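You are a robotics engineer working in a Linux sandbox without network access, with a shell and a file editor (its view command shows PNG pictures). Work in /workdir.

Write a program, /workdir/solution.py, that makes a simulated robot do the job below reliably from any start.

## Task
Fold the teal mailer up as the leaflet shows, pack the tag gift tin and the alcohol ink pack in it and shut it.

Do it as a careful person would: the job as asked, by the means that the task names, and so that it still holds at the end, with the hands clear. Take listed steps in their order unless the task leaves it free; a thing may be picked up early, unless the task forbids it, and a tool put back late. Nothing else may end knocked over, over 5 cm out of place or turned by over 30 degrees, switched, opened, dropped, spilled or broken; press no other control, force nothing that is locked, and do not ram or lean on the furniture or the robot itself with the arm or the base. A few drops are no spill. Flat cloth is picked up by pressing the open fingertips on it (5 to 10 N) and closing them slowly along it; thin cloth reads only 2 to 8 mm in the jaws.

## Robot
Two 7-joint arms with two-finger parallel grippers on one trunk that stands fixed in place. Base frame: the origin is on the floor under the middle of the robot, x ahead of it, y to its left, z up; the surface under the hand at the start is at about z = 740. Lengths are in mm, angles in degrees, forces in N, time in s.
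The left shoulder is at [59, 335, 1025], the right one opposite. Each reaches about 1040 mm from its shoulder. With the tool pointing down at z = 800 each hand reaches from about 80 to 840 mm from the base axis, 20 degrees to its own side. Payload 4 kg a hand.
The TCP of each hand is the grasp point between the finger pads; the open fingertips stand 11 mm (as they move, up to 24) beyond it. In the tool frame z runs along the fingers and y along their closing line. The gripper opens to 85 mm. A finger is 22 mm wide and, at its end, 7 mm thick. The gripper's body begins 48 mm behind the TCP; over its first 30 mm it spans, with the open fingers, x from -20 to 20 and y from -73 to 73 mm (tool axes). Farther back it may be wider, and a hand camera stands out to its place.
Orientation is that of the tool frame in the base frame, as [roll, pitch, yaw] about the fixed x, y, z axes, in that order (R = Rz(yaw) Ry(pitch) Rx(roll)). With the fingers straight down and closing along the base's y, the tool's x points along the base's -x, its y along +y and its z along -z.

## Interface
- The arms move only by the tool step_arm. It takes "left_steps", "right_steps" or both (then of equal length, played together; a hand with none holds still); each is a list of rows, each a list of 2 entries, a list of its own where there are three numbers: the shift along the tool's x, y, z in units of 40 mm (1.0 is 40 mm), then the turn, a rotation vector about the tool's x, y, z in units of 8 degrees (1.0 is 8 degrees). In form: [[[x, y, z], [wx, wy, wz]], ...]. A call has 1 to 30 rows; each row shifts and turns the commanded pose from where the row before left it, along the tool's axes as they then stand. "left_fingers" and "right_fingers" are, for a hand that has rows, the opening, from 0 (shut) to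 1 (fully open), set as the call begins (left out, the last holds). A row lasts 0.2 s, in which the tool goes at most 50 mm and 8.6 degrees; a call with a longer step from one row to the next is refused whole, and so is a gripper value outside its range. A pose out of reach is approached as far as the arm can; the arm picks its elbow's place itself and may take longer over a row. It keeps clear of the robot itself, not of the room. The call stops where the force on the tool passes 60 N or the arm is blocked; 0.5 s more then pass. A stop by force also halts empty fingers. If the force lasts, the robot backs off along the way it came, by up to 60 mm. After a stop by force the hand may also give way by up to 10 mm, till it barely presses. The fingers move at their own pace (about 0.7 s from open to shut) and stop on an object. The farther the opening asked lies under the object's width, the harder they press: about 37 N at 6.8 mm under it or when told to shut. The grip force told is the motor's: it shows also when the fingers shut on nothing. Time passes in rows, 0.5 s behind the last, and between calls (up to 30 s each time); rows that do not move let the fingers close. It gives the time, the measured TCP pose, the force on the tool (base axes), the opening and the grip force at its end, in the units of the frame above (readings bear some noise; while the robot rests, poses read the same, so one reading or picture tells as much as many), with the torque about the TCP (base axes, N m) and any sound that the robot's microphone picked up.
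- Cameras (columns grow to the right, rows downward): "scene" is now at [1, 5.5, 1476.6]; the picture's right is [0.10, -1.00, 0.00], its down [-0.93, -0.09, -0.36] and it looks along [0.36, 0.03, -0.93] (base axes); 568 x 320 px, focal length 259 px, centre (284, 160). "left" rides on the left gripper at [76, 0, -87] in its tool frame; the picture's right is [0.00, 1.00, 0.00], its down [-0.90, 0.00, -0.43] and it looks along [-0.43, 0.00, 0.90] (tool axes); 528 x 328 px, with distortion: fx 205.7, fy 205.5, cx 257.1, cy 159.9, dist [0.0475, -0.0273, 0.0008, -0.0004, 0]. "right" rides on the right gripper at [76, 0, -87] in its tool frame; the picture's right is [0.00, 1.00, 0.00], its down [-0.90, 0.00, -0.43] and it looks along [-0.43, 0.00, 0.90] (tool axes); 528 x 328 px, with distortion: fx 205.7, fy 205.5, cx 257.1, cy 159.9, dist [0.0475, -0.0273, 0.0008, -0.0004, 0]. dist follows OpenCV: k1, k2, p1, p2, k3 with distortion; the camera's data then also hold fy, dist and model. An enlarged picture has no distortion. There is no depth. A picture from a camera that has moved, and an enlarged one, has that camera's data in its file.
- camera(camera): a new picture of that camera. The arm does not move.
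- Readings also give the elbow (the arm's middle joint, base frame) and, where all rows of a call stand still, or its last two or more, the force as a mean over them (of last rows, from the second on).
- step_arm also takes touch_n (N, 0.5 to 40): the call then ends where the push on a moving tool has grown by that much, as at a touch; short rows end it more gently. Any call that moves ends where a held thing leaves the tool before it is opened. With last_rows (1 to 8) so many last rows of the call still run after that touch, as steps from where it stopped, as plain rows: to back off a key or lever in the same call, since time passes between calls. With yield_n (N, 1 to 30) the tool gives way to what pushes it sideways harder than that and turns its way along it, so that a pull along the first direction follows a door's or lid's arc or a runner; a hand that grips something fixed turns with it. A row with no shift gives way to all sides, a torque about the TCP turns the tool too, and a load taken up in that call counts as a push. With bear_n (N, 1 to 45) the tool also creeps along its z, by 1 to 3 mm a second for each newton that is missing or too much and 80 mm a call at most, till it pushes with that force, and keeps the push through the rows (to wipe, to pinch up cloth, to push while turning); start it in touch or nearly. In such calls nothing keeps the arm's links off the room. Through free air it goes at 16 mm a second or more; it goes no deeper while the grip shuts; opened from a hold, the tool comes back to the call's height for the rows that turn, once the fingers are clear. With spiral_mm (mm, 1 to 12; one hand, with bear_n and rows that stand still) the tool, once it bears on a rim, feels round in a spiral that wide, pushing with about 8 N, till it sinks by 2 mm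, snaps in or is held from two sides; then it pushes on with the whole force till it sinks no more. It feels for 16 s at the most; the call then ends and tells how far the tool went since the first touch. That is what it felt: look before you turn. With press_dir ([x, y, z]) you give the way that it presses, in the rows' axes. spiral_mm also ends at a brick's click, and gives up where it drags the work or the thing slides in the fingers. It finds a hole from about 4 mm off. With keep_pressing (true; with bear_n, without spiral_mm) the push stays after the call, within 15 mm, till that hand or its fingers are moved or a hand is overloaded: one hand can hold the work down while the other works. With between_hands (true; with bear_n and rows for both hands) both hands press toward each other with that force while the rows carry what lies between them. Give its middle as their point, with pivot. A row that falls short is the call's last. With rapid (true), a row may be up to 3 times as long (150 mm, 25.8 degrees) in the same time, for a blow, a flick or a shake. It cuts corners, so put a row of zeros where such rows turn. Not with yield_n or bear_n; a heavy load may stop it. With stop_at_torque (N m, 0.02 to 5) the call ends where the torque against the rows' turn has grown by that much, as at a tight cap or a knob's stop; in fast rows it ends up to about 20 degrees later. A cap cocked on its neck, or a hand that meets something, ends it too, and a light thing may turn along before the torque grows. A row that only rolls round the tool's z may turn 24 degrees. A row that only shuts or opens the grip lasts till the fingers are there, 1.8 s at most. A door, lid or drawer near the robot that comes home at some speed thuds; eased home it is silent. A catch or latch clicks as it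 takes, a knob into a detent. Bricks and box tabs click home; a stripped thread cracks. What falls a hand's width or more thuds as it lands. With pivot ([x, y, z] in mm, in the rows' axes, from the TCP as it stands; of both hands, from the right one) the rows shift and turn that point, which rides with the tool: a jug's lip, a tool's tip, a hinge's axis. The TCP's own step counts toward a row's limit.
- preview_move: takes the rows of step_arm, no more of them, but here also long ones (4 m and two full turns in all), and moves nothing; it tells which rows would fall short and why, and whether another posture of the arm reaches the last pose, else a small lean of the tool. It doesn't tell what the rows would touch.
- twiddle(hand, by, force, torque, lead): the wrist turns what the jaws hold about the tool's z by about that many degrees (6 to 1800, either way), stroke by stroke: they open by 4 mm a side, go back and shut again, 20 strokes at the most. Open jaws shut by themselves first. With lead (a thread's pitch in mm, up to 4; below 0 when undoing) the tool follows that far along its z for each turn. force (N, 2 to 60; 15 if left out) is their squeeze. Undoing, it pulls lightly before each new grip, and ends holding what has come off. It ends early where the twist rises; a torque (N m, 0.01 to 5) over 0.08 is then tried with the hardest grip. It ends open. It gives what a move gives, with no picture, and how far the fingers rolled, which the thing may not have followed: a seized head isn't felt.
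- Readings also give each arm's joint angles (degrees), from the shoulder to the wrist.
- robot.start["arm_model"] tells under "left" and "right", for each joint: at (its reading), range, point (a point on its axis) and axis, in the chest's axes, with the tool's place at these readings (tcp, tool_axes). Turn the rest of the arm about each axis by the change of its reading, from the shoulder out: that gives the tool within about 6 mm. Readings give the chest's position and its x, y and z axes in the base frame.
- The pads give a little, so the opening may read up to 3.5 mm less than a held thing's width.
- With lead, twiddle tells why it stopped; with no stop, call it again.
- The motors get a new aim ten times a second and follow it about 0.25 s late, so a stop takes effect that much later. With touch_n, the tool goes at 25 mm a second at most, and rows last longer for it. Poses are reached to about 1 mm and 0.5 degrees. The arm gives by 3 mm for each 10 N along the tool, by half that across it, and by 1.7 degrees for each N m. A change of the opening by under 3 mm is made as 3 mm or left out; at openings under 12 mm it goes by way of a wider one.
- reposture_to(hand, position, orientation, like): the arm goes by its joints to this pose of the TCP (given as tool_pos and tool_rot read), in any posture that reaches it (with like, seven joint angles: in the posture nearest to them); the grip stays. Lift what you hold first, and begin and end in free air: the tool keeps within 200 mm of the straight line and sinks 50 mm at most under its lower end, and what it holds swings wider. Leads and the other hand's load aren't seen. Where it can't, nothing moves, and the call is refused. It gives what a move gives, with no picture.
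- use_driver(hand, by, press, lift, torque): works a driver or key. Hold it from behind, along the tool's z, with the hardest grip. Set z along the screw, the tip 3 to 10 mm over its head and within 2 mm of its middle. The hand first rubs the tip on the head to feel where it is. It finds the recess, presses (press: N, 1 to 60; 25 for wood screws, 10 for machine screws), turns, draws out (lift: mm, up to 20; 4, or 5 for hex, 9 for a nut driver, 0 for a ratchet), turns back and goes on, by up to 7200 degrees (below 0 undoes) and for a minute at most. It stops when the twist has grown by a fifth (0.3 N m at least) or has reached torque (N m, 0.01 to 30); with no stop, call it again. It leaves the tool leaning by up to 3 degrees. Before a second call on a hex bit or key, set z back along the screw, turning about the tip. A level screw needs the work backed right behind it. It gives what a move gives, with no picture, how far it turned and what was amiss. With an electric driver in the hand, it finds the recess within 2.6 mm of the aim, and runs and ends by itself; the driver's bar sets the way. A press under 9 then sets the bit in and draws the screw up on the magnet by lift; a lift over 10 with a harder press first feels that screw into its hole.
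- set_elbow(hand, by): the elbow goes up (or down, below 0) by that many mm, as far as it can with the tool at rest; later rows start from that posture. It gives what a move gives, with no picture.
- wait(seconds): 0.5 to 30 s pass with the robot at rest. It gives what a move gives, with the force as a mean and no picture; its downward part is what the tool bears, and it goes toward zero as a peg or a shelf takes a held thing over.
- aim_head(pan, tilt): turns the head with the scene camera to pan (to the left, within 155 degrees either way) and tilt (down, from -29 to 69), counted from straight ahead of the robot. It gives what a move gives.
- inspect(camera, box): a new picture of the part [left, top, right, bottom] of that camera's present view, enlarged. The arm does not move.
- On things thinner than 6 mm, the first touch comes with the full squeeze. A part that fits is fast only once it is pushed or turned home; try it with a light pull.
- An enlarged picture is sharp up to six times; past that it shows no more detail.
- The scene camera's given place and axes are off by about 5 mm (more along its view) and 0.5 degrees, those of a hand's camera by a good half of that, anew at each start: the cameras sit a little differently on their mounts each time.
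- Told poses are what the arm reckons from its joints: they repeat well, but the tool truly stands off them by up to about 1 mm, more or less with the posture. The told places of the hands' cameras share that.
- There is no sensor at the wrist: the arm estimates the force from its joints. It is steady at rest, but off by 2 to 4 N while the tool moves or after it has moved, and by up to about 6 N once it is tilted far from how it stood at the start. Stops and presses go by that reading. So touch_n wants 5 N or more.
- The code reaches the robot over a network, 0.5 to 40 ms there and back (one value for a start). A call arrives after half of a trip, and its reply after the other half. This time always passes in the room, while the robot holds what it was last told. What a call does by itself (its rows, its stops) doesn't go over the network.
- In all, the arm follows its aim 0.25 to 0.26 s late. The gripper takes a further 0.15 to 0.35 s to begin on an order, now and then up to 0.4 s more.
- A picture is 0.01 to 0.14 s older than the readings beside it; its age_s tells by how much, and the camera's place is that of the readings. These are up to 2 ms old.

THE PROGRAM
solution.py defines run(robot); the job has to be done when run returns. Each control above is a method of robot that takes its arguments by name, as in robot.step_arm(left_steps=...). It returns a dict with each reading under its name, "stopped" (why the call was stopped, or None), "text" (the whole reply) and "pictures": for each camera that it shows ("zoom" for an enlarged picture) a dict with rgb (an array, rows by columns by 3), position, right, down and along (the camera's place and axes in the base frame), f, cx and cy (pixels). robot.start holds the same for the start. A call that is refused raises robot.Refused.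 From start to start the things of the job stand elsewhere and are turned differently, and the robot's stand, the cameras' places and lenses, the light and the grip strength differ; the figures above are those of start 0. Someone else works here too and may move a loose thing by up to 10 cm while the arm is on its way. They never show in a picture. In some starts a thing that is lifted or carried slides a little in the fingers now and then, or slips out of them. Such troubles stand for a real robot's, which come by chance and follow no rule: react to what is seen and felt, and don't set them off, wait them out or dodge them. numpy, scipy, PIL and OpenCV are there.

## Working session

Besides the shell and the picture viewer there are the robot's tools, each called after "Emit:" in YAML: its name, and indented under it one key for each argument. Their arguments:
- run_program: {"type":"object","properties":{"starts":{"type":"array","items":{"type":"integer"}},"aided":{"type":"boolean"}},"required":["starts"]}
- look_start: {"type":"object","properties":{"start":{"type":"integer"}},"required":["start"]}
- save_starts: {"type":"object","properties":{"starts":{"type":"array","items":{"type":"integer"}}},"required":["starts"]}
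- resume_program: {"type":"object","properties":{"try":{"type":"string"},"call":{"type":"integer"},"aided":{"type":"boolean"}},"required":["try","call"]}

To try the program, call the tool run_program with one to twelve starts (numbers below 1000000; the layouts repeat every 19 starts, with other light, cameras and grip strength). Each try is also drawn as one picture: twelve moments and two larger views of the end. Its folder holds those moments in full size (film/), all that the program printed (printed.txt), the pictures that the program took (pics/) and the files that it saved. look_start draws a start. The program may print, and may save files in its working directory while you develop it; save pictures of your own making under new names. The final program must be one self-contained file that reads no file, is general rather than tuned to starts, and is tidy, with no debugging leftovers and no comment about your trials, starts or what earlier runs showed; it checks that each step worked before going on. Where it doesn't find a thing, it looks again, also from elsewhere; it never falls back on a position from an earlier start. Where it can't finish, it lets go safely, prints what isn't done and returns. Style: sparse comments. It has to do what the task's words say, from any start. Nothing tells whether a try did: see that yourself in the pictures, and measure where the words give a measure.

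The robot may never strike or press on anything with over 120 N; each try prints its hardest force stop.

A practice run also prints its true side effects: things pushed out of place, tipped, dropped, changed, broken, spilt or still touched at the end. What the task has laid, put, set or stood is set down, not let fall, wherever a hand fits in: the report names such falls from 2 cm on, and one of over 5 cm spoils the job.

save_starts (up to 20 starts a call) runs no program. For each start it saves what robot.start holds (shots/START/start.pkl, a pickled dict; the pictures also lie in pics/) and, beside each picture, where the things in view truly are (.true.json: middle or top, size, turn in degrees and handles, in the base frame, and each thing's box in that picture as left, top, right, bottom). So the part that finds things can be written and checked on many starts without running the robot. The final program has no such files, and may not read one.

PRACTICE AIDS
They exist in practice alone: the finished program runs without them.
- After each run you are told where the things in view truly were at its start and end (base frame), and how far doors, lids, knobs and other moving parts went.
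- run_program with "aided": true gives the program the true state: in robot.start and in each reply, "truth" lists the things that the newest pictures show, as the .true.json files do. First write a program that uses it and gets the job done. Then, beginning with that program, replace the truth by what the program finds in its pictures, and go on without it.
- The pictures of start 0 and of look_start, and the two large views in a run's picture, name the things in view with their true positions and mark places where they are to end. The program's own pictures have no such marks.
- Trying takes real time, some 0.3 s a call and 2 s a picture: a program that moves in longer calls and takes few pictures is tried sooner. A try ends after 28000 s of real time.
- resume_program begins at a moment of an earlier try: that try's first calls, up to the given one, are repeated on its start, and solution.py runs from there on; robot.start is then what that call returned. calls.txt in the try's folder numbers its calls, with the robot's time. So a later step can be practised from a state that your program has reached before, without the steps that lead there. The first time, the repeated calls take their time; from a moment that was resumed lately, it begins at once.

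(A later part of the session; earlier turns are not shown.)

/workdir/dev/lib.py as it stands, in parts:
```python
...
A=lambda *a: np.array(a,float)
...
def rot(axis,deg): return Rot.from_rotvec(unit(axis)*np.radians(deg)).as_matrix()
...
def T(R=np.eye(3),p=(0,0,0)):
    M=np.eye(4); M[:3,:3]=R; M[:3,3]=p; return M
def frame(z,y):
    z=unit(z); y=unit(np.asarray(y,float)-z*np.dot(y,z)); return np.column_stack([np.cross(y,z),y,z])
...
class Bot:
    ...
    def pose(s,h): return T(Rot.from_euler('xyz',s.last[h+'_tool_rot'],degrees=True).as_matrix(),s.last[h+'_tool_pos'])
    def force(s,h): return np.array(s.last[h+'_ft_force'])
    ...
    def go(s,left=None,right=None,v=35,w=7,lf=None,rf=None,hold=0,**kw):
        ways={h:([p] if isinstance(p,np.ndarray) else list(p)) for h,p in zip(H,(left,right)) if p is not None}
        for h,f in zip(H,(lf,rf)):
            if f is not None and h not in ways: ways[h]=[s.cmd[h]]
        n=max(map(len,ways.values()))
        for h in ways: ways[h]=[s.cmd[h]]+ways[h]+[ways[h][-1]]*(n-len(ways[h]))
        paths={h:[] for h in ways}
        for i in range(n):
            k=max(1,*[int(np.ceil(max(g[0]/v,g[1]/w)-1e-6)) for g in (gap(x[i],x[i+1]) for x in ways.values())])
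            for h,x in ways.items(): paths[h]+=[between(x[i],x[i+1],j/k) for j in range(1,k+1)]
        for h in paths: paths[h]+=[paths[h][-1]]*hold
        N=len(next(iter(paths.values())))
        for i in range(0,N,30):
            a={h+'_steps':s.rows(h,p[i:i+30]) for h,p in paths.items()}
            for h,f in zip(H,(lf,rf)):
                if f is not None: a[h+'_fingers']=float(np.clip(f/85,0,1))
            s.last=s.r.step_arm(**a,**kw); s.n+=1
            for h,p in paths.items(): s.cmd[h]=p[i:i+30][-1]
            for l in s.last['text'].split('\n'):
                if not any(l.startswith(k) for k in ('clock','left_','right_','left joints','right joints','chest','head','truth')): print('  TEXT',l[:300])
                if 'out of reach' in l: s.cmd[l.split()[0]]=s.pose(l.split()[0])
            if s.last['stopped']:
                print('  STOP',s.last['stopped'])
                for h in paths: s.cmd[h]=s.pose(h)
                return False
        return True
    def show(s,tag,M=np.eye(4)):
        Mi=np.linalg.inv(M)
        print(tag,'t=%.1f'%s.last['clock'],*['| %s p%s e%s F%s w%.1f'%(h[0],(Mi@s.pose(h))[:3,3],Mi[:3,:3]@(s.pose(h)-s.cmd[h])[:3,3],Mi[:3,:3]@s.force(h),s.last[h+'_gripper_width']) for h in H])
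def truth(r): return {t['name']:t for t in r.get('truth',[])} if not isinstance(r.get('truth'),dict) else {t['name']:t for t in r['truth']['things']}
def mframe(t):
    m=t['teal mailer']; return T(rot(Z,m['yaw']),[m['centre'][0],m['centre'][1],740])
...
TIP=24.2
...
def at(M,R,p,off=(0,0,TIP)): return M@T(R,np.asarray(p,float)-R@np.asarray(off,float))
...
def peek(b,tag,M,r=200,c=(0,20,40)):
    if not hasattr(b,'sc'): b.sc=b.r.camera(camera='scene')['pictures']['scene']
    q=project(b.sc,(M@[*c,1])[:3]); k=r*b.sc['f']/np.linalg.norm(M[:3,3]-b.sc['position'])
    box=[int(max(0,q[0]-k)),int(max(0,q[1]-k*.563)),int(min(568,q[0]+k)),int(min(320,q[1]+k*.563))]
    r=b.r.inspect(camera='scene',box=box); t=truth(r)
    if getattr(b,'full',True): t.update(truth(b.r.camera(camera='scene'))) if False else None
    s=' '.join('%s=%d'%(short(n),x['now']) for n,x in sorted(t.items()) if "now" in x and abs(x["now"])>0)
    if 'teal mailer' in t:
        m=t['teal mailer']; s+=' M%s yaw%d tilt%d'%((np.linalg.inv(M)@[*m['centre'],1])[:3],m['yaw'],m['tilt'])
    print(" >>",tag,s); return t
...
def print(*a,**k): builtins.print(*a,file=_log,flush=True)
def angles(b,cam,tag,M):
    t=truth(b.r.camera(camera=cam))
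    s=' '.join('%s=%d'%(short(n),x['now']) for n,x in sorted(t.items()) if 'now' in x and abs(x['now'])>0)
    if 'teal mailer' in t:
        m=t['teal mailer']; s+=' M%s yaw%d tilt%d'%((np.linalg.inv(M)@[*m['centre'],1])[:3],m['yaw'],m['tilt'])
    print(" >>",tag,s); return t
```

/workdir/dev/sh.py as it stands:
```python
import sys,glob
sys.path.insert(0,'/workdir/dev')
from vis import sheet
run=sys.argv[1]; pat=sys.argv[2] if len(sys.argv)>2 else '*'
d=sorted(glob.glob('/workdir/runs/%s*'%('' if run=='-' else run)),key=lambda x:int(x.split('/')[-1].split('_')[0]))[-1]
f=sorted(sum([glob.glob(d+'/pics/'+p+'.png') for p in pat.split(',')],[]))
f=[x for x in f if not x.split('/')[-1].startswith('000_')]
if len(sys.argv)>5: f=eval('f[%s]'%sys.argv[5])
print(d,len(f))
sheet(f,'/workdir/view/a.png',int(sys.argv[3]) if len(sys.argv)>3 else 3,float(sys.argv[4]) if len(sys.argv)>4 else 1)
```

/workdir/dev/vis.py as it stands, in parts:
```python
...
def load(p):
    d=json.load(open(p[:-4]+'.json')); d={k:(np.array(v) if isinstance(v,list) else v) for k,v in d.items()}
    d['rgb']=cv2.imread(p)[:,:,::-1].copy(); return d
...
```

```bash
cd /workdir; dev/lg | sed 's/l p\[[^]]*\]/l/; s/ w[0-9.]*//g; s/[A-Z]*=0 //g' | head -80
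```

```text
press t=5.4 | l e[-0.2 0.1 21.6] F[-7.3 -14.2 40.6] | r p[100.9 -180.6 144.9] e[0.9 -0.6 0.7] F[-1.3 -1.2 -0.6]
== pad tilt 3 push 5
table t=14.0 | l e[0.2 0.5 21.6] F[-6.5 -13.1 40.1] | r p[25.4 -87.8 13.7] e[0.4 0.3 2. ] F[0.5 -0.5 2. ]
hh 0.16388711771367637
 >> pre M[-0.1 1. 1. ] yaw-93 tilt0
push t=15.5 | l e[1.3 2.4 21.3] F[-3.1 -9.2 38.1] | r p[26.2 -79.7 13.8] e[1.2 -2.6 0.4] F[0.3 -6.2 0. ]
 >> lift3 F[-0.3 -4.6 -1.3] FW=2 M[0.8 3. 1. ] yaw-93 tilt0
 >> lift6 F[0. -4.4 -2.5] FW=5 M[0.8 3. 1. ] yaw-93 tilt0
 >> lift10 F[0.5 -5.7 -3.5] FW=8 M[0.8 3. 1. ] yaw-93 tilt0
 >> lift16 F[-1.9 0.2 -2.1] M[0.8 3. 1. ] yaw-93 tilt0
 >> free M[0.8 3. 1. ] yaw-93 tilt0
== pad tilt 3 push 9
table t=23.6 | l e[1.4 2.7 21.3] F[-2.9 -8.4 37.7] | r p[25.5 -87.7 13.4] e[0.5 0.4 1.7] F[0.3 -0.6 3.6]
hh -0.13609287484741162
 >> pre M[0.8 3. 1. ] yaw-93 tilt0
 TEXT stops so far: 1, the hardest at 60 N
 TEXT stopped in row 7 (left hand): the force on the tool passed its limit at 60 N (the readings are from after the stop); the commanded pose is now the measured one
 STOP stopped in row 7 (left hand): the force on the tool passed its limit at 60 N (the readings are from after the stop); the commanded pose is now the measured one
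push t=25.6 | l e[1.4 4.9 22. ] F[0.9 -1.1 4.2] | r p[25.4 -77.5 13.2] e[0. 0. 0.] F[-0.1 -1.2 -1. ]
 TEXT stops so far: 1, the hardest at 60 N
 >> lift3 F[-1.4 -2.6 -1.2] FW=1 M[1.5 10.1 2. ] yaw-94 tilt0
 TEXT stops so far: 1, the hardest at 60 N
 >> lift6 F[-2. -3.9 -2.7] FW=2 M[1.4 11.1 2. ] yaw-94 tilt1
 TEXT stops so far: 1, the hardest at 60 N
 >> lift10 F[-0.8 -2.6 -2.7] BW=1 FW=3 M[1.4 11.1 3. ] yaw-94 tilt2
 TEXT stops so far: 1, the hardest at 60 N
 >> lift16 F[-1.3 -3. -2.3] BW=3 FW=6 M[1.4 12.1 4. ] yaw-94 tilt3
 TEXT stops so far: 1, the hardest at 60 N
 >> lift25 F[0.8 -6.1 -2.2] BW=5 FW=8 M[1.4 12.1 7. ] yaw-94 tilt5
 TEXT stops so far: 1, the hardest at 60 N
 >> free M[1.4 12.1 1. ] yaw-94 tilt0
== pad tilt 8 push 9
 TEXT stops so far: 1, the hardest at 60 N
 TEXT stops so far: 1, the hardest at 60 N
 TEXT stops so far: 1, the hardest at 60 N
table t=35.8 | l e[1.5 4.6 22.2] F[1. -0.1 4.1] | r p[24.9 -91.2 17.2] e[-0.1 -1.8 1.9] F[0.1 -1.9 5.6]
hh 0.2757576391976929
 >> pre M[1.4 12.1 1. ] yaw-94 tilt0
 TEXT stops so far: 1, the hardest at 60 N
push t=38.3 | l e[1.7 4.7 22.3] F[1.7 0.6 4. ] | r p[23.4 -67.9 17.1] e[-1.6 -4.5 0. ] F[-0.7 -6.5 3. ]
 TEXT stops so far: 1, the hardest at 60 N
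 >> lift3 F[-1.8 -3.8 -1.1] FW=1 M[2.1 18.1 1. ] yaw-94 tilt0
 TEXT stops so far: 1, the hardest at 60 N
 >> lift6 F[-1.5 -3.1 -1. ] FW=3 M[3.1 18.2 2. ] yaw-94 tilt0
 TEXT stops so far: 1, the hardest at 60 N
 >> lift10 F[-0.5 -4. -0.9] BW=1 FW=5 M[3. 19.2 3. ] yaw-94 tilt1
 TEXT stops so far: 1, the hardest at 60 N
 >> lift16 F[-1.7 -0.1 -1.6] M[3. 19.2 1. ] yaw-94 tilt0
 TEXT stops so far: 1, the hardest at 60 N
 >> free M[3. 19.2 1. ] yaw-94 tilt0
== back tilt 0 push 9
 TEXT stops so far: 1, the hardest at 60 N
 TEXT stops so far: 1, the hardest at 60 N
 TEXT stops so far: 1, the hardest at 60 N
table t=47.4 | l e[1.6 4.7 22.4] F[1. -0.4 4. ] | r p[24.6 -138.7 24.4] e[-0.4 -1.7 1.7] F[0.9 -0.8 5. ]
hh -0.1629797231984128
 >> pre M[3. 19.2 1. ] yaw-94 tilt0
 TEXT stops so far: 1, the hardest at 60 N
push t=50.5 | l e[1.7 4.8 22.5] F[1.2 -0. 3.7] | r p[23.6 -107. 24.3] e[-1.4 -3.2 0.3] F[-1.5 -3.6 3.3]
 TEXT stops so far: 1, the hardest at 60 N
 >> lift3 F[-0.8 -2.7 -0.9] M[3.7 25.2 1. ] yaw-94 tilt0
 TEXT stops so far: 1, the hardest at 60 N
 >> lift6 F[-0.3 -2.5 -0.6] FW=3 M[3.7 25.2 2. ] yaw-94 tilt0
 TEXT stops so far: 1, the hardest at 60 N
 >> lift10 F[-0.5 -3.5 -0.5] FW=5 M[3.7 25.2 2. ] yaw-94 tilt1
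 TEXT stops so far: 1, the hardest at 60 N
 >> lift16 F[-1.2 -1. -0.6] M[3.7 25.2 1. ] yaw-94 tilt0
 TEXT stops so far: 1, the hardest at 60 N
 >> free M[3.7 25.2 1. ] yaw-94 tilt0
== back tilt -4 push 9
 TEXT stops so far: 1, the hardest at 60 N
 TEXT stops so far: 1, the hardest at 60 N
 TEXT stops so far: 1, the hardest at 60 N
table t=59.1 | l e[1.3 4.5 22.3] F[0.8 -0.3 4.3] | r p[24.4 -136.3 24.5] e[-0.6 -1. 1.4] F[-1.5 -1.5 4. ]
hh -0.5012466500684895
 >> pre M[3.7 25.2 1. ] yaw-94 tilt0
 TEXT stops so far: 1, the hardest at 60 N
push t=62.6 | l e[1.2 4.9 22.3] F[1. 0.6 4. ] | r p[23.9 -100.7 24.6] e[-1.1 -4.6 0.5] F[-0.2 -7.9 2.7]
 TEXT stops so far: 1, the hardest at 60 N
 >> lift3 F[-2.2 -5. -2.1] FW=1 M[4.4 31.3 1. ] yaw-94 tilt0
```

```bash
cd /workdir; cat > dev/kin.py <<'EOF'
import numpy as np, pickle
from scipy.spatial.transform import Rotation as Rot
class Arm:
    def __init__(s,start,h):
        m=start['arm_model'][h]; s.h=h; s.at=np.array(m['at']); s.rng=np.array(m['range'])
        s.C=np.eye(4); s.C[:3,3]=start['chest position']
        s.p=np.array(m['point']); s.a=np.array(m['axis']); s.a/=np.linalg.norm(s.a,axis=1)[:,None]
        s.T0=np.eye(4); s.T0[:3,:3]=Rot.from_matrix(np.array(m['tool_axes']).T).as_matrix(); s.T0[:3,3]=m['tcp']
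        s.K=[np.array([[0,-a[2],a[1]],[a[2],0,-a[0]],[-a[1],a[0],0]]) for a in s.a]
    def fk(s,q):
        M=s.C.copy(); P=[];Ax=[]
        for i,d in enumerate(np.radians(q-s.at)):
            P.append(M[:3,:3]@s.p[i]+M[:3,3]); Ax.append(M[:3,:3]@s.a[i])
            E=np.eye(4); K=s.K[i]; E[:3,:3]=np.eye(3)+np.sin(d)*K+(1-np.cos(d))*K@K; E[:3,3]=s.p[i]-E[:3,:3]@s.p[i]; M=M@E
        return M@s.T0,np.array(P),np.array(Ax)
    def ik(s,G,q,n=40,pull=0.15):
        q=np.array(q,float); lo,hi=s.rng.T; mid=(lo+hi)/2; half=(hi-lo)/2
        for it in range(n):
            M,P,Ax=s.fk(q)
            e=np.r_[G[:3,3]-M[:3,3],300*Rot.from_matrix(G[:3,:3]@M[:3,:3].T).as_rotvec()]
            J=np.vstack([np.cross(Ax,M[:3,3]-P).T,300*Ax.T])
            Ji=J.T@np.linalg.inv(J@J.T+100*np.eye(6))
            x=(q-mid)/half; g=-np.sign(x)*np.maximum(abs(x)-0.8,0)*2
            el=np.r_[np.cross(Ax[:3],P[3]-P[:3])[:,2],0,0,0,0]/400*pull
            k=min(1,60/max(np.linalg.norm(e),1e-9))
            dq=Ji@e*k+(np.eye(7)-Ji@J)@(g+el)*(0.5 if it<n-5 else 0)
            q=np.clip(q+np.degrees(dq),lo,hi)
        M,P,_=s.fk(q)
        return q,np.linalg.norm(G[:3,3]-M[:3,3])+5*np.degrees(Rot.from_matrix(G[:3,:3]@M[:3,:3].T).magnitude()),P
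EOF
cat > /tmp/k.py <<'EOF'
import sys,os; os.chdir('/tmp'); sys.path.insert(0,'/workdir/dev')
from lib import *; from kin import *
from builtins import print
st=pickle.load(open('/workdir/shots/5/start.pkl','rb'))
L,R=Arm(st,'left'),Arm(st,'right')
print(st['left_joint angles'],st['right_joint angles'])
print(R.fk(np.array([-3.0, 34.3, -12.1, 130.2, 27.4, 15.6, 146.4]))[0])
for a in (L,R):
    M,P,Ax=a.fk(np.zeros(7)); print(P,Ax,M)
M=T(rot(Z,-93),[501,32,740])
for u,v in ((25,-140),(25,-245)):
  for yaw in (0,45,90):
    for t in (0,25):
        G=at(M,rot(X,t)@rot(Z,yaw)@frame(-Z,-X),[u,v,0]); q,e,P=R.ik(G,R.at); print(v,yaw,t,q,round(e,1),P[3],P[5])
import json
for s in range(19):
    st=pickle.load(open(f'/workdir/shots/{s}/start.pkl','rb')); print(s,st['left_tool_pos'],st['left_tool_rot'],st['left_joint angles'][6],st['right_tool_pos'],st['right_joint angles'][6],st['head pan, tilt'],st['pictures']['scene']['f'],st['pictures']['left']['f'],st['pictures']['left']['position'][0]-st['left_tool_pos'][0])
EOF
python3 /tmp/k.py
```

```text
[-14.2, 32.5, -51.6, 83.3, 25.6, 76.4, 141.0] [-4.7, 34.3, -42.9, 81.5, 23.5, 73.3, 140.0]
[[  -1.     0.     0.   388.2]
 [   0.     1.    -0.  -295.5]
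 [  -0.    -0.    -1.   764.8]
 [   0.     0.     0.     1. ]]
[[  59.8  330.   896.5]
 [  59.8  335.4 1024.9]
 [  59.8  341.7 1235.3]
 [  59.9  335.4 1445.6]
 [  59.8  329.  1654. ]
 [  59.9  328.8 1760. ]
 [  59.9  328.7 1927.4]] [[ 0.  0. -1.]
 [ 0.  1.  0.]
 [-0.  0.  1.]
 [ 0.  1. -0.]
 [-0.  0.  1.]
 [ 0.  1. -0.]
 [-0.  0.  1.]] [[  -1.    -0.    -0.    59.9]
 [   0.    -1.     0.   328.7]
 [  -0.     0.     1.  2069.5]
 [   0.     0.     0.     1. ]]
[[  59.8 -330.   896.5]
 [  59.8 -335.4 1024.9]
 [  59.9 -341.7 1235.2]
 [  59.8 -335.4 1445.6]
 [  59.8 -328.9 1654.1]
 [  59.8 -328.7 1760. ]
 [  59.8 -328.6 1927.5]] [[ 0.  0.  1.]
 [ 0.  1.  0.]
 [-0. -0. -1.]
 [ 0.  1. -0.]
 [-0. -0. -1.]
 [-0.  1. -0.]
 [-0. -0. -1.]] [[  -1.     0.    -0.    59.8]
 [  -0.    -1.     0.  -328.6]
 [  -0.     0.     1.  2069.5]
 [   0.     0.     0.     1. ]]
-140 0 0 [ 33.9  45.1 -22.7 103.6  27.1  36.8 104.3] 0.0 [ 308.8 -169.5 1323.7] [ 360.    14.3 1073.7]
-140 0 25 [ 64.6  41.8  -1.2 118.5  68.8  25.8  46.9] 0.0 [ 184.9  -78.7 1338.4] [ 219.1   21.8 1042.5]
-140 45 0 [ 29.2  47.1 -30.5 103.4  35.7  39.5 142. ] 0.0 [ 330.  -186.5 1313.8] [ 360.    14.3 1073.7]
-140 45 25 [ 56.6  42.8 -12.4 118.2  75.2  32.7  87.3] 0.0 [ 221.2  -95.  1334.4] [ 219.1   21.8 1042.5]
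-140 90 0 [ 12.   65.  -66.6 102.7  68.2  63.6 162.8] 0.0 [ 432.4 -260.6 1208. ] [ 360.1   14.4 1073.7]
-140 90 25 [ 50.2  44.5 -21.6 117.9  79.1  38.8 129.9] 0.0 [ 251.7 -108.5 1326.8] [ 219.2   21.8 1042.5]
-245 0 0 [ 45.2  40.9 -22.1 114.7  29.6  29.9  88.5] 0.0 [ 256.8 -140.  1344.5] [ 255.1   19.8 1073.7]
-245 0 25 [ 76.9  40.9  -5.9 123.   67.   31.5  32.9] 0.0 [ 127.5  -63.3 1343.2] [ 114.2   27.3 1042.5]
-245 45 0 [ 40.7  42.5 -28.9 114.5  37.6  32.4 126.2] 0.0 [ 277.9 -150.7 1336.9] [ 255.2   19.8 1073.7]
-245 45 25 [ 69.9  42.1 -15.6 122.8  71.8  37.4  74. ] 0.0 [ 161.5  -68.2 1338.3] [ 114.3   27.3 1042.5]
-245 90 0 [ 26.1  53.1 -54.  114.   61.1  47.6 150.7] 0.0 [ 362.8 -190.2 1281.4] [ 255.2   19.9 1073.7]
-245 90 25 [ 64.5  43.6 -23.3 122.6  75.   42.5 116.6] 0.0 [ 189.4  -72.1 1331.1] [ 114.3   27.3 1042.5]
0 [486.9, 241.2, 1021.8] [-180.0, 0.0, -180.0] 156.9 [505.1, -201.0, 1046.0] 145.2 [5.5, 68.8] 259.4 205.7 -76.89999999999998
1 [488.0, 238.9, 1055.7] [-180.0, 0.0, -179.9] 161.4 [504.6, -201.7, 1015.3] 141.0 [7.6, 58.9] 248.9 205.7 -76.10000000000002
2 [446.2, 111.3, 1055.9] [180.0, 0.0, -179.9] 135.7 [471.5, -269.7, 1021.3] 140.5 [-7.1, 63.4] 220.6 205.7 -76.0
3 [498.9, 215.3, 1023.6] [180.0, 0.0, 180.0] 150.7 [527.0, -132.4, 979.0] 141.5 [-1.7, 60.4] 239.7 205.7 -77.19999999999999
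4 [518.9, 160.3, 1034.0] [-180.0, 0.1, -180.0] 143.7 [531.3, -332.4, 1004.8] 149.9 [-5.7, 58.5] 193.5 205.7 -75.79999999999995
5 [507.5, 194.2, 1002.2] [-179.9, 0.0, -180.0] 141.0 [519.7, -157.1, 977.5] 140.0 [2.2, 57.0] 197.6 205.7 -77.10000000000002
6 [427.6, 169.2, 1069.4] [179.9, 0.0, -179.9] 149.3 [516.9, -169.3, 1019.1] 143.7 [-2.0, 61.7] 203.4 205.7 -75.40000000000003
7 [493.5, 227.5, 1040.8] [179.9, 0.1, -180.0] 137.2 [436.7, -146.1, 1057.1] 141.8 [1.0, 59.0] 202.1 205.7 -75.69999999999999
8 [460.5, 288.9, 1034.3] [-180.0, 0.1, -179.9] 149.8 [513.9, -177.6, 1033.7] 143.8 [2.2, 62.2] 208.1 205.7 -75.80000000000001
9 [485.3, 244.3, 1071.7] [180.0, 0.0, 180.0] 161.7 [498.4, -218.8, 1005.1] 142.2 [0.2, 57.3] 198.3 205.7 -76.60000000000002
10 [488.4, 238.3, 1027.2] [180.0, 0.0, -179.9] 159.1 [499.3, -215.9, 1061.3] 146.1 [4.9, 61.1] 259.5 205.7 -77.19999999999999
11 [537.7, 322.0, 988.0] [-180.0, 0.0, -180.0] 145.8 [450.1, -95.0, 1030.3] 138.4 [3.1, 58.5] 215.2 205.7 -76.80000000000007
12 [490.6, 312.1, 1052.5] [-179.9, 0.1, -179.9] 147.5 [524.6, -139.5, 987.2] 142.4 [3.3, 62.9] 221.3 205.7 -76.30000000000001
13 [444.2, 313.1, 1069.1] [180.0, 0.1, -179.9] 146.5 [439.1, -135.3, 1045.7] 141.0 [-3.0, 55.5] 224.5 205.7 -77.19999999999999
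14 [431.9, 157.7, 1062.5] [-180.0, 0.0, -179.9] 140.0 [464.9, -283.0, 1011.5] 133.3 [-19.2, 59.2] 260.3 205.7 -78.59999999999997
15 [484.0, 247.2, 1027.1] [180.0, 0.0, -180.0] 159.3 [522.4, -149.3, 1020.2] 143.8 [-0.5, 54.3] 265.1 205.7 -75.89999999999998
16 [491.5, 232.5, 1032.2] [-180.0, 0.0, 180.0] 158.3 [504.6, -200.7, 1049.6] 145.5 [-1.9, 56.5] 203.5 205.7 -75.69999999999999
17 [437.7, 139.3, 1047.8] [179.9, 0.0, -180.0] 138.5 [478.5, -259.0, 1064.6] 140.3 [-5.2, 58.3] 259.9 205.7 -75.59999999999997
18 [539.0, 68.8, 1074.5] [-179.9, 0.0, 180.0] 143.8 [495.3, -384.3, 979.3] -150.7 [-9.3, 59.4] 213.6 205.7 -77.30000000000001
```

```bash
cd /workdir; sed -i "s/'chest','head','truth')/'chest','head','truth','stops so far')/" dev/lib.py; cat > dev/e3.py <<'EOF'
def run(robot):
    b=Bot(robot); t=truth(robot.start); M=mframe(t)
    D=frame(-Z,-X)   # camera toward front (-v)
    RL=rot(X,-30)@D
    b.go(left=at(M,RL,[-20,20,120]),right=at(M,D,[200,-180,150]),lf=85,rf=0)
    b.go(left=at(M,RL,[0,20,14],(0,0,11)))
    b.go(left=at(M,RL,[0,20,1],(0,0,11)),v=4,hold=1); b.show('press',M)
    b.go(left=at(M,RL,[0,20-115,1],(0,0,11)),v=12,hold=1); b.show('drag',M)
    t=angles(b,'scene','dragged',M); M=mframe(t)
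    b.go(left=at(M,RL,[0,20,-2],(0,0,11)),v=4,hold=1); b.show('press',M)
    R=rot(Y,15)@rot(X,15)@frame(-Z,-Y); off=A(0,-7,TIP); u=40
    b.go(right=at(M,R,[u,-150,60],off))
    b.go(right=at(M,R,[u,-140,-15],off),v=10,hold=2); b.show('below',M); angles(b,'right','below',M)
    def arc(a,r): return at(M,R,[u,-56.5-r*np.cos(np.radians(a))-1.5*np.sin(np.radians(a)),1.3+r*np.sin(np.radians(a))-1.5*np.cos(np.radians(a))],off)
    b.go(right=arc(-12,64),v=5,hold=2)
    for a in (-5,0,5,10,15,20,30,45,60):
        b.go(right=arc(a,64),v=5,hold=3); b.show('up%d'%a,M); angles(b,'right','up%d'%a,M)
        if a in (20,45):
            b.go(right=[arc(x,64) for x in range(a,-12,-8)],v=10,hold=3); b.show('free',M); angles(b,'right','free%d'%a,M)
            b.go(right=[arc(x,64) for x in range(-10,a,8)],v=10)
    for a in (75,90,105,120,135,150):
        b.go(right=[arc(x,57) for x in range(45,a+1,15)],v=15,hold=3); b.show('push%d'%a,M); angles(b,'right','push%d'%a,M)
        b.go(right=[arc(x,60) for x in range(a,-1,-15)],v=20,hold=3); b.show('free',M); angles(b,'right','free%d'%a,M)
        b.go(right=[arc(x,60) for x in range(0,46,15)],v=20)
    b.go(right=[arc(x,60) for x in range(45,-1,-15)],v=20)
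    robot.wait(seconds=10); angles(b,'right','10s',M)
    robot.wait(seconds=30); angles(b,'right','40s',M)
EOF
cat dev/lib.py dev/e3.py > solution.py
```

```text
(no output)
```

Emit:
run_program:
  starts: [5]
  aided: true

```text
start 5: the program ran to its end; ended at 123 s after 69 calls; force stops 0; side effects: order mailer is still touched; picture: runs/010_start5/film.png
truly, at the start (base frame, mm): teal mailer middle [501.0, 32.0, 741.0], turned -93.0 degrees; tag gift tin middle [541.0, 350.0, 748.0], turned -101.0 degrees; teal mailer inside top [505.0, 32.0, 743.0], turned -93.0 degrees; alcohol ink pack middle [487.0, -311.0, 754.0], turned -136.0 degrees; teal mailer right inner wall middle [490.0, -171.0, 741.0], turned to 0.0 degrees (shut 90.0, open 0.0); teal mailer right wall top middle [492.0, -133.0, 741.0], turned to 0.0 degrees (shut 90.0, open 0.0); teal mailer right outer wall middle [494.0, -96.0, 741.0], turned to -0.0 degrees (shut 90.0, open 0.0); teal mailer right back ear middle [584.0, -87.0, 741.0], turned to 0.0 degrees (shut 90.0, open 0.0); teal mailer left wall top middle [510.0, 198.0, 741.0], turned to 0.0 degrees (shut 90.0, open 0.0); teal mailer left outer wall middle [508.0, 160.0, 741.0], turned to -0.0 degrees (shut 90.0, open 0.0); teal mailer left inner wall middle [512.0, 235.0, 741.0], turned to 0.0 degrees (shut 90.0, open 0.0); teal mailer right front ear middle [405.0, -78.0, 741.0], turned to -0.0 degrees (shut 90.0, open 0.0); teal mailer left front ear middle [418.0, 152.0, 741.0], turned to -0.0 degrees (shut 90.0, open 0.0); teal mailer left back ear middle [597.0, 142.0, 741.0], turned to 0.0 degrees (shut 90.0, open 0.0); teal mailer right lid wing middle [675.0, -85.0, 741.0], turned to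 0.0 degrees (shut 90.0, open 0.0); teal mailer back wall middle [592.0, 27.0, 741.0], turned to -0.0 degrees (shut 90.0, open 0.0)
truly, at the end (base frame, mm): teal mailer middle [445.0, 33.0, 741.0], turned -93.0 degrees; tag gift tin middle [541.0, 350.0, 748.0], turned -101.0 degrees; teal mailer inside top [449.0, 32.0, 743.0], turned -93.0 degrees; alcohol ink pack middle [487.0, -311.0, 754.0], turned -136.0 degrees; teal mailer front wall middle [354.0, 37.0, 742.0], turned to 0.2 degrees (shut 90.0, open 0.0); teal mailer back wall middle [536.0, 28.0, 742.0], turned to 0.0 degrees (shut 90.0, open 0.0); teal mailer right front ear middle [349.0, -78.0, 742.0], turned to 0.4 degrees (shut 90.0, open 0.0); teal mailer left outer wall middle [451.0, 160.0, 741.0], turned to 0.0 degrees (shut 90.0, open 0.0); teal mailer right outer wall middle [438.0, -95.0, 742.0], turned to 0.0 degrees (shut 90.0, open 0.0); teal mailer left front ear middle [361.0, 152.0, 742.0], turned to 0.3 degrees (shut 90.0, open 0.0); teal mailer left back ear middle [540.0, 143.0, 742.0], turned to 0.4 degrees (shut 90.0, open 0.0); teal mailer right back ear middle [528.0, -87.0, 742.0], turned to 0.4 degrees (shut 90.0, open 0.0); teal mailer left wall top middle [453.0, 198.0, 742.0], turned to -0.0 degrees (shut 90.0, open 0.0); teal mailer right wall top middle [436.0, -133.0, 742.0], turned to -0.0 degrees (shut 90.0, open 0.0); teal mailer lid middle [625.0, 23.0, 742.0], turned to -0.0 degrees (shut 90.0, open 0.0); teal mailer left inner wall middle [455.0, 235.0, 741.0], turned to 0.0 degrees (shut 90.0, open 0.0)
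truly, parts that move: teal mailer right inner wall turns from 90 (shut) to 0 (open) degrees: 0 at the start, 0 to 0 on the way, -0 at the end; teal mailer right wall top turns from 90 (shut) to 0 (open) degrees: 0 at the start, 0 to 0 on the way, -0 at the end; teal mailer right outer wall turns from 90 (shut) to 0 (open) degrees: -0 at the start, -0 to 0.1 on the way, 0 at the end; teal mailer right back ear turns from 90 (shut) to 0 (open) degrees: 0 at the start, 0 to 0.4 on the way, 0.4 at the end; teal mailer left wall top turns from 90 (shut) to 0 (open) degrees: 0 at the start, 0 to 0 on the way, -0 at the end; teal mailer left outer wall turns from 90 (shut) to 0 (open) degrees: -0 at the start, -0 to -0 on the way, 0 at the end; teal mailer left inner wall turns from 90 (shut) to 0 (open) degrees: 0 at the start, 0 to 0 on the way, 0 at the end; teal mailer right front ear turns from 90 (shut) to 0 (open) degrees: -0 at the start, -0 to 0.4 on the way, 0.4 at the end
```

```bash
cd /workdir; dev/lg | sed 's/l p\[[^]]*\]/l/;  s/[A-Z]*=0 //g' | head -80; python3 dev/sh.py - '*right' 4 0.7 '::3'
```

```text
press t=6.2 | l e[0.2 0. 7.1] F[-0.8 -5.9 14. ] w85.7 | r p[200.9 -179.6 174.6] e[0.9 0.4 0.4] F[-1.6 -1.2 -0.4] w0.0
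drag t=8.9 | l e[-0.1 1.5 3.4] F[1.5 0.9 7.1] w87.7 | r p[200.9 -179.4 174.5] e[0.9 0.6 0.3] F[-1.6 -1.1 -0.4] w0.0
 >> dragged M[0.4 -84.1 1. ] yaw-93 tilt0
press t=11.3 | l e[1.6 -2. 5.8] F[-0.8 -6.5 14.3] w88.1 | r p[200.5 -95.5 174.6] e[0.9 0.4 0.4] F[-1.7 -1.2 -0.3] w0.0
below t=16.9 | l e[1.7 -1.9 5.7] F[-0.4 -6.3 13.7] w88.1 | r p[45.3 -153.2 6.5] e[-0.3 -0.2 0.7] F[-1.5 1.4 -0.5] w0.0
 >> below M[1.6 27.1 1. ] yaw-93 tilt0
up-5 t=20.3 | l e[1.7 -1.8 5.7] F[-0.3 -6.2 13.5] w88.1 | r p[45.6 -132.7 15.9] e[0. 0.5 0.8] F[-1.3 -1.7 -0.5] w0.0
 >> up-5 M[1.6 27.1 1. ] yaw-93 tilt0
up0 t=21.8 | l e[1.7 -1.8 5.7] F[-0.4 -6. 13.6] w88.1 | r p[45.5 -133.1 21.1] e[-0.1 0.4 0.5] F[-0.3 -1.3 0.2] w0.0
 >> up0 M[1.6 27.1 1. ] yaw-93 tilt0
up5 t=23.3 | l e[1.7 -1.7 5.7] F[-0.3 -6. 13.6] w88.1 | r p[45.7 -133.2 26.8] e[0.2 0.2 0.6] F[0.5 -1.2 -0.4] w0.0
 >> up5 M[1.6 27.1 1. ] yaw-93 tilt0
up10 t=24.8 | l e[1.7 -1.7 5.7] F[-0.3 -6. 13.3] w88.1 | r p[45.7 -132.6 32.5] e[0.1 0.2 0.7] F[-1.2 -1.4 0.4] w0.0
 >> up10 M[1.6 27.1 1. ] yaw-93 tilt0
up15 t=26.4 | l e[1.7 -1.7 5.7] F[-0.3 -5.9 13.4] w88.1 | r p[45.3 -131.1 37.8] e[-0.3 0.6 0.6] F[-0. -1. -1.4] w0.0
 >> up15 M[1.6 27.1 1. ] yaw-93 tilt0
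up20 t=27.9 | l e[1.7 -1.6 5.7] F[-0.4 -6. 13.5] w88.1 | r p[45.5 -129.7 43.1] e[-0.1 0.5 0.5] F[-1.3 -1.8 -2.4] w0.0
 >> up20 M[1.6 27.1 1. ] yaw-93 tilt0
free t=29.8 | l e[1.7 -1.6 5.7] F[-0.3 -5.7 13.4] w88.1 | r p[45.7 -132.8 16.8] e[0.1 0.5 0.6] F[-0.4 -0.5 -0.9] w0.0
 >> free20 M[1.6 27.1 1. ] yaw-93 tilt0
up30 t=33.0 | l e[1.6 -1.5 5.7] F[-0.3 -5.8 13.3] w88.1 | r p[45.6 -125.5 53.4] e[0. 0.2 0.6] F[-1.4 -0.8 -0.5] w0.0
 >> up30 M[1.6 27.1 1. ] yaw-93 tilt0
up45 t=34.9 | l e[1.6 -1.5 5.7] F[-0.2 -5.5 13.3] w88.1 | r p[45.5 -115.3 67.6] e[-0.1 0.6 1.3] F[-1.4 -1. -0.5] w0.0
 >> up45 M[1.6 27.1 1. ] yaw-93 tilt0
free t=37.7 | l e[1.5 -1.5 5.7] F[-0.3 -5.6 13.4] w88.1 | r p[45.4 -132. 9.3] e[-0.2 0.1 0.9] F[-1.6 -0.7 -1.6] w0.0
 >> free45 M[1.6 27.1 1. ] yaw-93 tilt0
up60 t=41.7 | l e[1.5 -1.5 5.7] F[-0.2 -5.5 13.2] w88.1 | r p[44.9 -102.7 77.3] e[-0.6 0.1 0.5] F[-1.3 0.5 -0.4] w0.0
 >> up60 M[1.6 27.1 1. ] yaw-93 tilt0
push75 t=43.6 | l e[1.5 -1.4 5.7] F[-0.2 -5.4 13.2] w88.1 | r p[45.1 -85.9 77.3] e[-0.5 -0.1 0.5] F[-1.1 0.1 -0.6] w0.0
 >> push75 M[1.6 27.1 1. ] yaw-93 tilt0
free t=45.9 | l e[1.5 -1.4 5.7] F[-0. -5.3 13.3] w88.1 | r p[45.1 -129.4 20.9] e[-0.4 0.1 0.3] F[-2.2 -1. -0.3] w0.0
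 >> free75 M[1.6 27.1 1. ] yaw-93 tilt0
push90 t=49.2 | l e[1.5 -1.3 5.7] F[-0.2 -5.4 13.2] w88.1 | r p[45.4 -70.6 79.2] e[-0.2 0.4 0.1] F[-1.1 -0.7 -0.3] w0.0
 >> push90 M[1.6 27.1 1. ] yaw-93 tilt0
free t=51.7 | l e[1.5 -1.3 5.7] F[-0.1 -5.3 13.2] w88.1 | r p[44.3 -129.3 21.5] e[-1.3 0.3 0.9] F[-0.6 -1.1 -0.6] w0.0
 >> free90 M[1.6 27.1 1. ] yaw-93 tilt0
push105 t=55.1 | l e[1.5 -1.2 5.7] F[-0. -5.1 13.3] w88.1 | r p[44.5 -55.5 78.3] e[-1.1 0.7 0.7] F[-0.9 -1.8 -0.5] w0.0
 >> push105 M[1.6 27.1 1. ] yaw-93 tilt0
free t=57.9 | l e[1.5 -1.2 5.7] F[-0.1 -5.1 13.1] w88.1 | r p[44.8 -129.4 21.3] e[-0.7 0.1 0.7] F[-0.5 -0.2 -1.4] w0.0
 >> free105 M[1.6 27.1 1. ] yaw-93 tilt0
push120 t=61.5 | l e[1.5 -1.1 5.7] F[-0. -5. 13.2] w88.1 | r p[44.5 -42. 72.4] e[-1.1 0.3 0.2] F[-1. -2. 0.1] w0.0
 >> push120 M[1.6 27.1 1. ] yaw-93 tilt0
free t=64.5 | l e[1.5 -1.1 5.7] F[-0. -4.9 13.2] w88.1 | r p[44.9 -129. 20.9] e[-0.7 0.5 0.3] F[-1.1 -1.1 0.5] w0.0
 >> free120 M[1.6 27.1 1. ] yaw-93 tilt0
push135 t=68.4 | l e[1.5 -1. 5.7] F[-0.1 -4.9 13. ] w88.1 | r p[44.3 -29.6 64.3] e[-1.3 0.7 0.8] F[-0.1 -1.1 -0.3] w0.0
 >> push135 M[1.6 27.1 1. ] yaw-93 tilt0
free t=71.6 | l e[1.5 -1. 5.7] F[-0.1 -4.7 13. ] w88.1 | r p[44.1 -129.3 21.5] e[-1.5 0.3 0.9] F[0.4 -0.6 -1.2] w0.0
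 >> free135 M[1.6 27.1 1. ] yaw-93 tilt0
push150 t=75.6 | l e[1.2 -0.7 5.8] F[-0.1 -4.7 13. ] w88.1 | r p[44.6 -20.3 52.5] e[-1. 0.6 0.6] F[-1.4 0. -0.3] w0.0
 >> push150 M[1.6 27.1 1. ] yaw-93 tilt0
free t=79.0 | l e[1.2 -0.7 5.8] F[-0.1 -4.6 12.9] w88.1 | r p[44.1 -128.5 20.8] e[-1.5 1.1 0.2] F[-1.4 0.8 -2.4] w0.0
 >> free150 M[1.5 28.1 1. ] yaw-93 tilt0
 >> 10s M[1.5 28.1 1. ] yaw-93 tilt0
 >> 40s M[1.5 28.1 1. ] yaw-93 tilt0
/workdir/runs/010_start5 9
```

View /workdir/view/a.png

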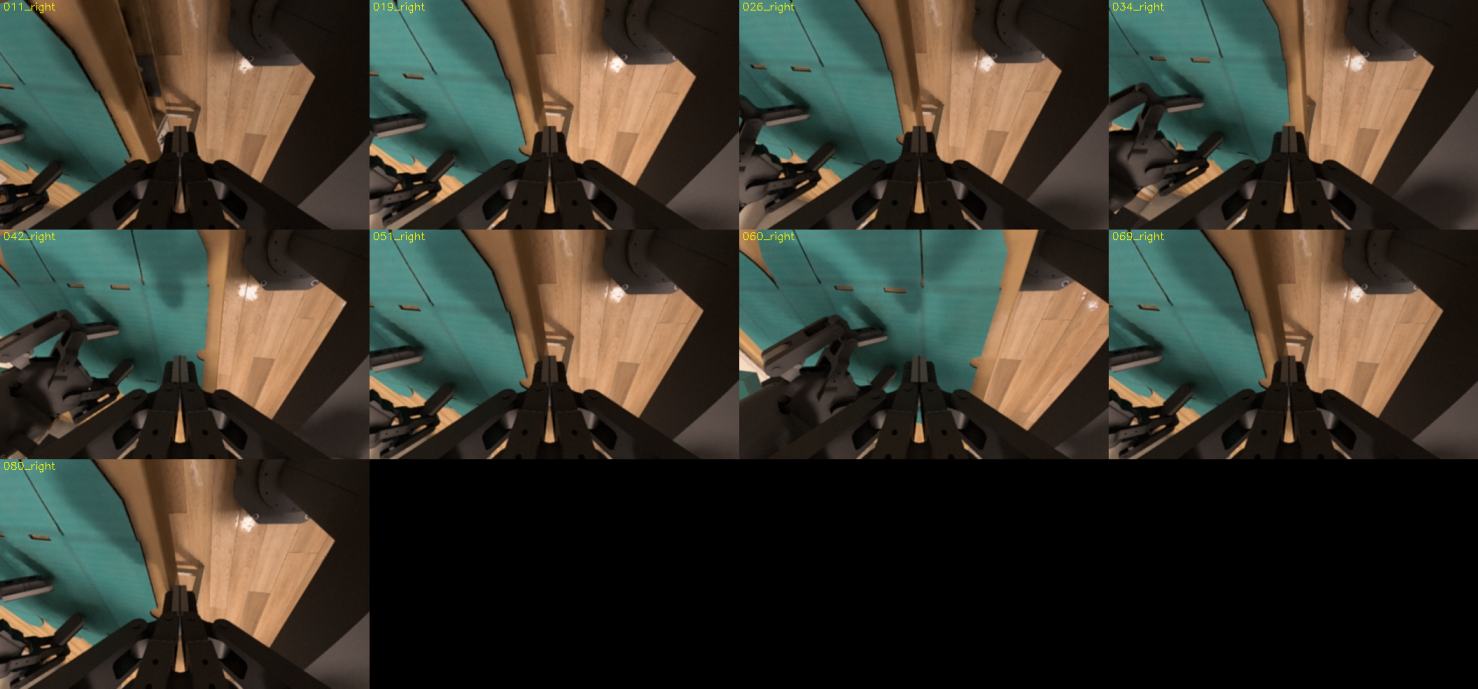

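```bash
cd /workdir; python3 - <<'EOF'
s=open('dev/e3.py').read()
a=s.index("    b.go(left=at(M,RL,[-20"); z=s.index("    R=rot(Y,15)")
s=s[:a]+'''    b.go(left=at(M,D,[-20,20,120]),right=at(M,D,[200,-180,150]),lf=85,rf=0)
    M0=M.copy()
    for f,R in ((85,D),(0,D),(50,D)):
        off=(0,0,{85:11,0:24.2,50:19.5}[f])
        b.go(left=at(M,R,[0,0,12],off),lf=f,hold=3)
        b.go(left=at(M,R,[0,0,-1.5],off),v=4,hold=1); b.show('press',M)
        b.go(left=at(M,R,[0,-36,-1.5],off),v=8,hold=1); b.show('drag',M)
        b.go(left=at(M,R,[0,-36,12],off))
        t=angles(b,'left','dragged',M); M=mframe(t)
    if (np.linalg.inv(M0)@M)[1,3]>-95: return
    b.go(left=at(M,RL,[0,20,14],(0,0,11)),lf=85,hold=3)
    b.go(left=at(M,RL,[0,20,-2],(0,0,11)),v=4,hold=1); b.show('press',M)
'''+s[z:]
s=s.replace("b.show('up%d'%a,M); angles(b,'right','up%d'%a,M)","ff(b,'up%d'%a,M)").replace("b.show('free',M); angles(b,'right','free%d'%a,M)","ff(b,'free%d'%a,M)").replace("b.show('push%d'%a,M); angles(b,'right','push%d'%a,M)","ff(b,'push%d'%a,M)")
s+='''
def ff(b,tag,M): return angles(b,'right','%s F%s e%s'%(tag,M[:3,:3].T@b.force('right'),M[:3,:3].T@(b.pose('right')-b.cmd['right'])[:3,3]),M)
'''
open('dev/e3.py','w').write(s)
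s=open('dev/lib.py').read()
s=s.replace("abs(x['now'])>0","abs(x['now'])>1.5").replace('abs(x["now"])>0','abs(x["now"])>1.5').replace("'%s=%d'","'%s=%.0f'")
open('dev/lib.py','w').write(s)
EOF
cat dev/lib.py dev/e3.py > solution.py
```

```text
(no output)
```

Emit:
run_program:
  starts: [5]
  aided: true

```text
start 5: the program ran to its end; ended at 19 s after 16 calls; force stops 0; side effects: none; picture: runs/011_start5/film.png
truly, at the start (base frame, mm): teal mailer middle [501.0, 32.0, 741.0], turned -93.0 degrees; tag gift tin middle [541.0, 350.0, 748.0], turned -101.0 degrees; teal mailer inside top [505.0, 32.0, 743.0], turned -93.0 degrees; alcohol ink pack middle [487.0, -311.0, 754.0], turned -136.0 degrees; teal mailer right inner wall middle [490.0, -171.0, 741.0], turned to 0.0 degrees (shut 90.0, open 0.0); teal mailer right wall top middle [492.0, -133.0, 741.0], turned to 0.0 degrees (shut 90.0, open 0.0); teal mailer right outer wall middle [494.0, -96.0, 741.0], turned to -0.0 degrees (shut 90.0, open 0.0); teal mailer right back ear middle [584.0, -87.0, 741.0], turned to 0.0 degrees (shut 90.0, open 0.0); teal mailer left wall top middle [510.0, 198.0, 741.0], turned to 0.0 degrees (shut 90.0, open 0.0); teal mailer left outer wall middle [508.0, 160.0, 741.0], turned to -0.0 degrees (shut 90.0, open 0.0); teal mailer left inner wall middle [512.0, 235.0, 741.0], turned to 0.0 degrees (shut 90.0, open 0.0); teal mailer right front ear middle [405.0, -78.0, 741.0], turned to -0.0 degrees (shut 90.0, open 0.0); teal mailer left front ear middle [418.0, 152.0, 741.0], turned to -0.0 degrees (shut 90.0, open 0.0); teal mailer left back ear middle [597.0, 142.0, 741.0], turned to 0.0 degrees (shut 90.0, open 0.0); teal mailer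 right lid wing middle [675.0, -85.0, 741.0], turned to 0.0 degrees (shut 90.0, open 0.0); teal mailer back wall middle [592.0, 27.0, 741.0], turned to -0.0 degrees (shut 90.0, open 0.0)
truly, at the end (base frame, mm): teal mailer middle [429.0, 33.0, 742.0], turned -93.0 degrees; tag gift tin middle [541.0, 350.0, 748.0], turned -101.0 degrees; teal mailer inside top [433.0, 33.0, 743.0], turned -93.0 degrees; alcohol ink pack middle [487.0, -311.0, 754.0], turned -136.0 degrees; teal mailer front wall middle [338.0, 38.0, 742.0], turned to 0.2 degrees (shut 90.0, open 0.0); teal mailer back wall middle [520.0, 28.0, 742.0], turned to -0.0 degrees (shut 90.0, open 0.0); teal mailer left outer wall middle [436.0, 161.0, 742.0], turned to 0.0 degrees (shut 90.0, open 0.0); teal mailer right outer wall middle [422.0, -95.0, 742.0], turned to 0.0 degrees (shut 90.0, open 0.0); teal mailer left front ear middle [346.0, 153.0, 742.0], turned to 0.0 degrees (shut 90.0, open 0.0); teal mailer right front ear middle [333.0, -77.0, 742.0], turned to 0.0 degrees (shut 90.0, open 0.0); teal mailer left back ear middle [525.0, 143.0, 742.0], turned to 0.3 degrees (shut 90.0, open 0.0); teal mailer right back ear middle [512.0, -87.0, 742.0], turned to 0.3 degrees (shut 90.0, open 0.0); teal mailer left wall top middle [438.0, 199.0, 742.0], turned to -0.0 degrees (shut 90.0, open 0.0); teal mailer right wall top middle [420.0, -133.0, 742.0], turned to -0.0 degrees (shut 90.0, open 0.0); teal mailer lid middle [609.0, 24.0, 742.0], turned to -0.0 degrees (shut 90.0, open 0.0); teal mailer left inner wall middle [440.0, 236.0, 742.0], turned to -0.0 degrees (shut 90.0, open 0.0)
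truly, parts that move: teal mailer right inner wall turns from 90 (shut) to 0 (open) degrees: 0 at the start, 0 to 0 on the way, 0 at the end; teal mailer right wall top turns from 90 (shut) to 0 (open) degrees: 0 at the start, 0 to 0 on the way, -0 at the end; teal mailer right outer wall turns from 90 (shut) to 0 (open) degrees: -0 at the start, -0 to 0.1 on the way, 0 at the end; teal mailer right back ear turns from 90 (shut) to 0 (open) degrees: 0 at the start, 0 to 0.3 on the way, 0.3 at the end; teal mailer left wall top turns from 90 (shut) to 0 (open) degrees: 0 at the start, 0 to 0 on the way, -0 at the end; teal mailer left outer wall turns from 90 (shut) to 0 (open) degrees: -0 at the start, -0 to 0.1 on the way, 0 at the end; teal mailer left inner wall turns from 90 (shut) to 0 (open) degrees: 0 at the start, 0 to 0 on the way, -0 at the end; teal mailer right front ear turns from 90 (shut) to 0 (open) degrees: -0 at the start, -0 to -0 on the way, 0 at the end
```

```bash
cd /workdir; dev/lg | sed 's/l p\[[^]]*\]/l/;  s/| r p.*//' | head -80; python3 dev/sh.py - '*right' 4 0.7 '::3'
```

```text
press t=5.6 | l e[0.3 0.8 4.6] F[0.1 -2. 8.9] w85.7 
drag t=7.3 | l e[0.8 3.5 4. ] F[-1.7 3.8 8.3] w85.7 
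 >> dragged M[0.4 -27. 1. ] yaw-93 tilt0
press t=11.0 | l e[-0.1 0.2 4.2] F[-1.5 -2.4 10.2] w0.0 
drag t=12.7 | l e[0.7 3.6 4.2] F[0.8 4.7 9.1] w0.0 
 >> dragged M[0.9 -18. 2. ] yaw-93 tilt0
press t=16.2 | l e[0.5 0.1 5.7] F[-1.4 -3.5 11.7] w50.7 
drag t=17.9 | l e[1.4 4.9 5.8] F[1.7 3.7 8.6] w50.7 
 >> dragged M[1.4 -27. 2. ] yaw-93 tilt0
/workdir/runs/011_start5 0Traceback (most recent call last):
  File "/workdir/dev/sh.py", line 10, in <module>
    sheet(f,'/workdir/view/a.png',int(sys.argv[3]) if len(sys.argv)>3 else 3,float(sys.argv[4]) if len(sys.argv)>4 else 1)
    ~~~~~^^^^^^^^^^^^^^^^^^^^^^^^^^^^^^^^^^^^^^^^^^^^^^^^^^^^^^^^^^^^^^^^^^^^^^^^^^^^^^^^^^^^^^^^^^^^^^^^^^^^^^^^^^^^^^^^^
  File "/workdir/dev/vis.py", line 18, in sheet
    h=max(i.shape[0] for i in ims); w=max(i.shape[1] for i in ims)
ValueError: max() iterable argument is empty
```

```bash
cd /workdir; python3 - <<'EOF'
s=open('dev/e3.py').read()
a=s.index("    for f,R in"); z=s.index("    if (np.linalg.inv(M0)")
s=s[:a]+'''    for dz,v in ((1.5,4),(-7,4),(0,20),(0,8),(0,8)):
        off=(0,0,11); R=D; d=min(40,110+(np.linalg.inv(M0)@M)[1,3])
        if d<6: break
        b.go(left=at(M,R,[0,0,12],off))
        b.go(left=at(M,R,[0,0,dz],off),v=4)
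        b.go(left=at(M,R,[0,-d,dz],off),v=v,hold=1); b.show('drag %.0f'%d,M)
        b.go(left=at(M,R,[0,-d,12],off))
        t=angles(b,'left','dragged',M); M=mframe(t)
'''+s[z:]
open('dev/e3.py','w').write(s)
EOF
cat dev/lib.py dev/e3.py > solution.py
```

```text
(no output)
```

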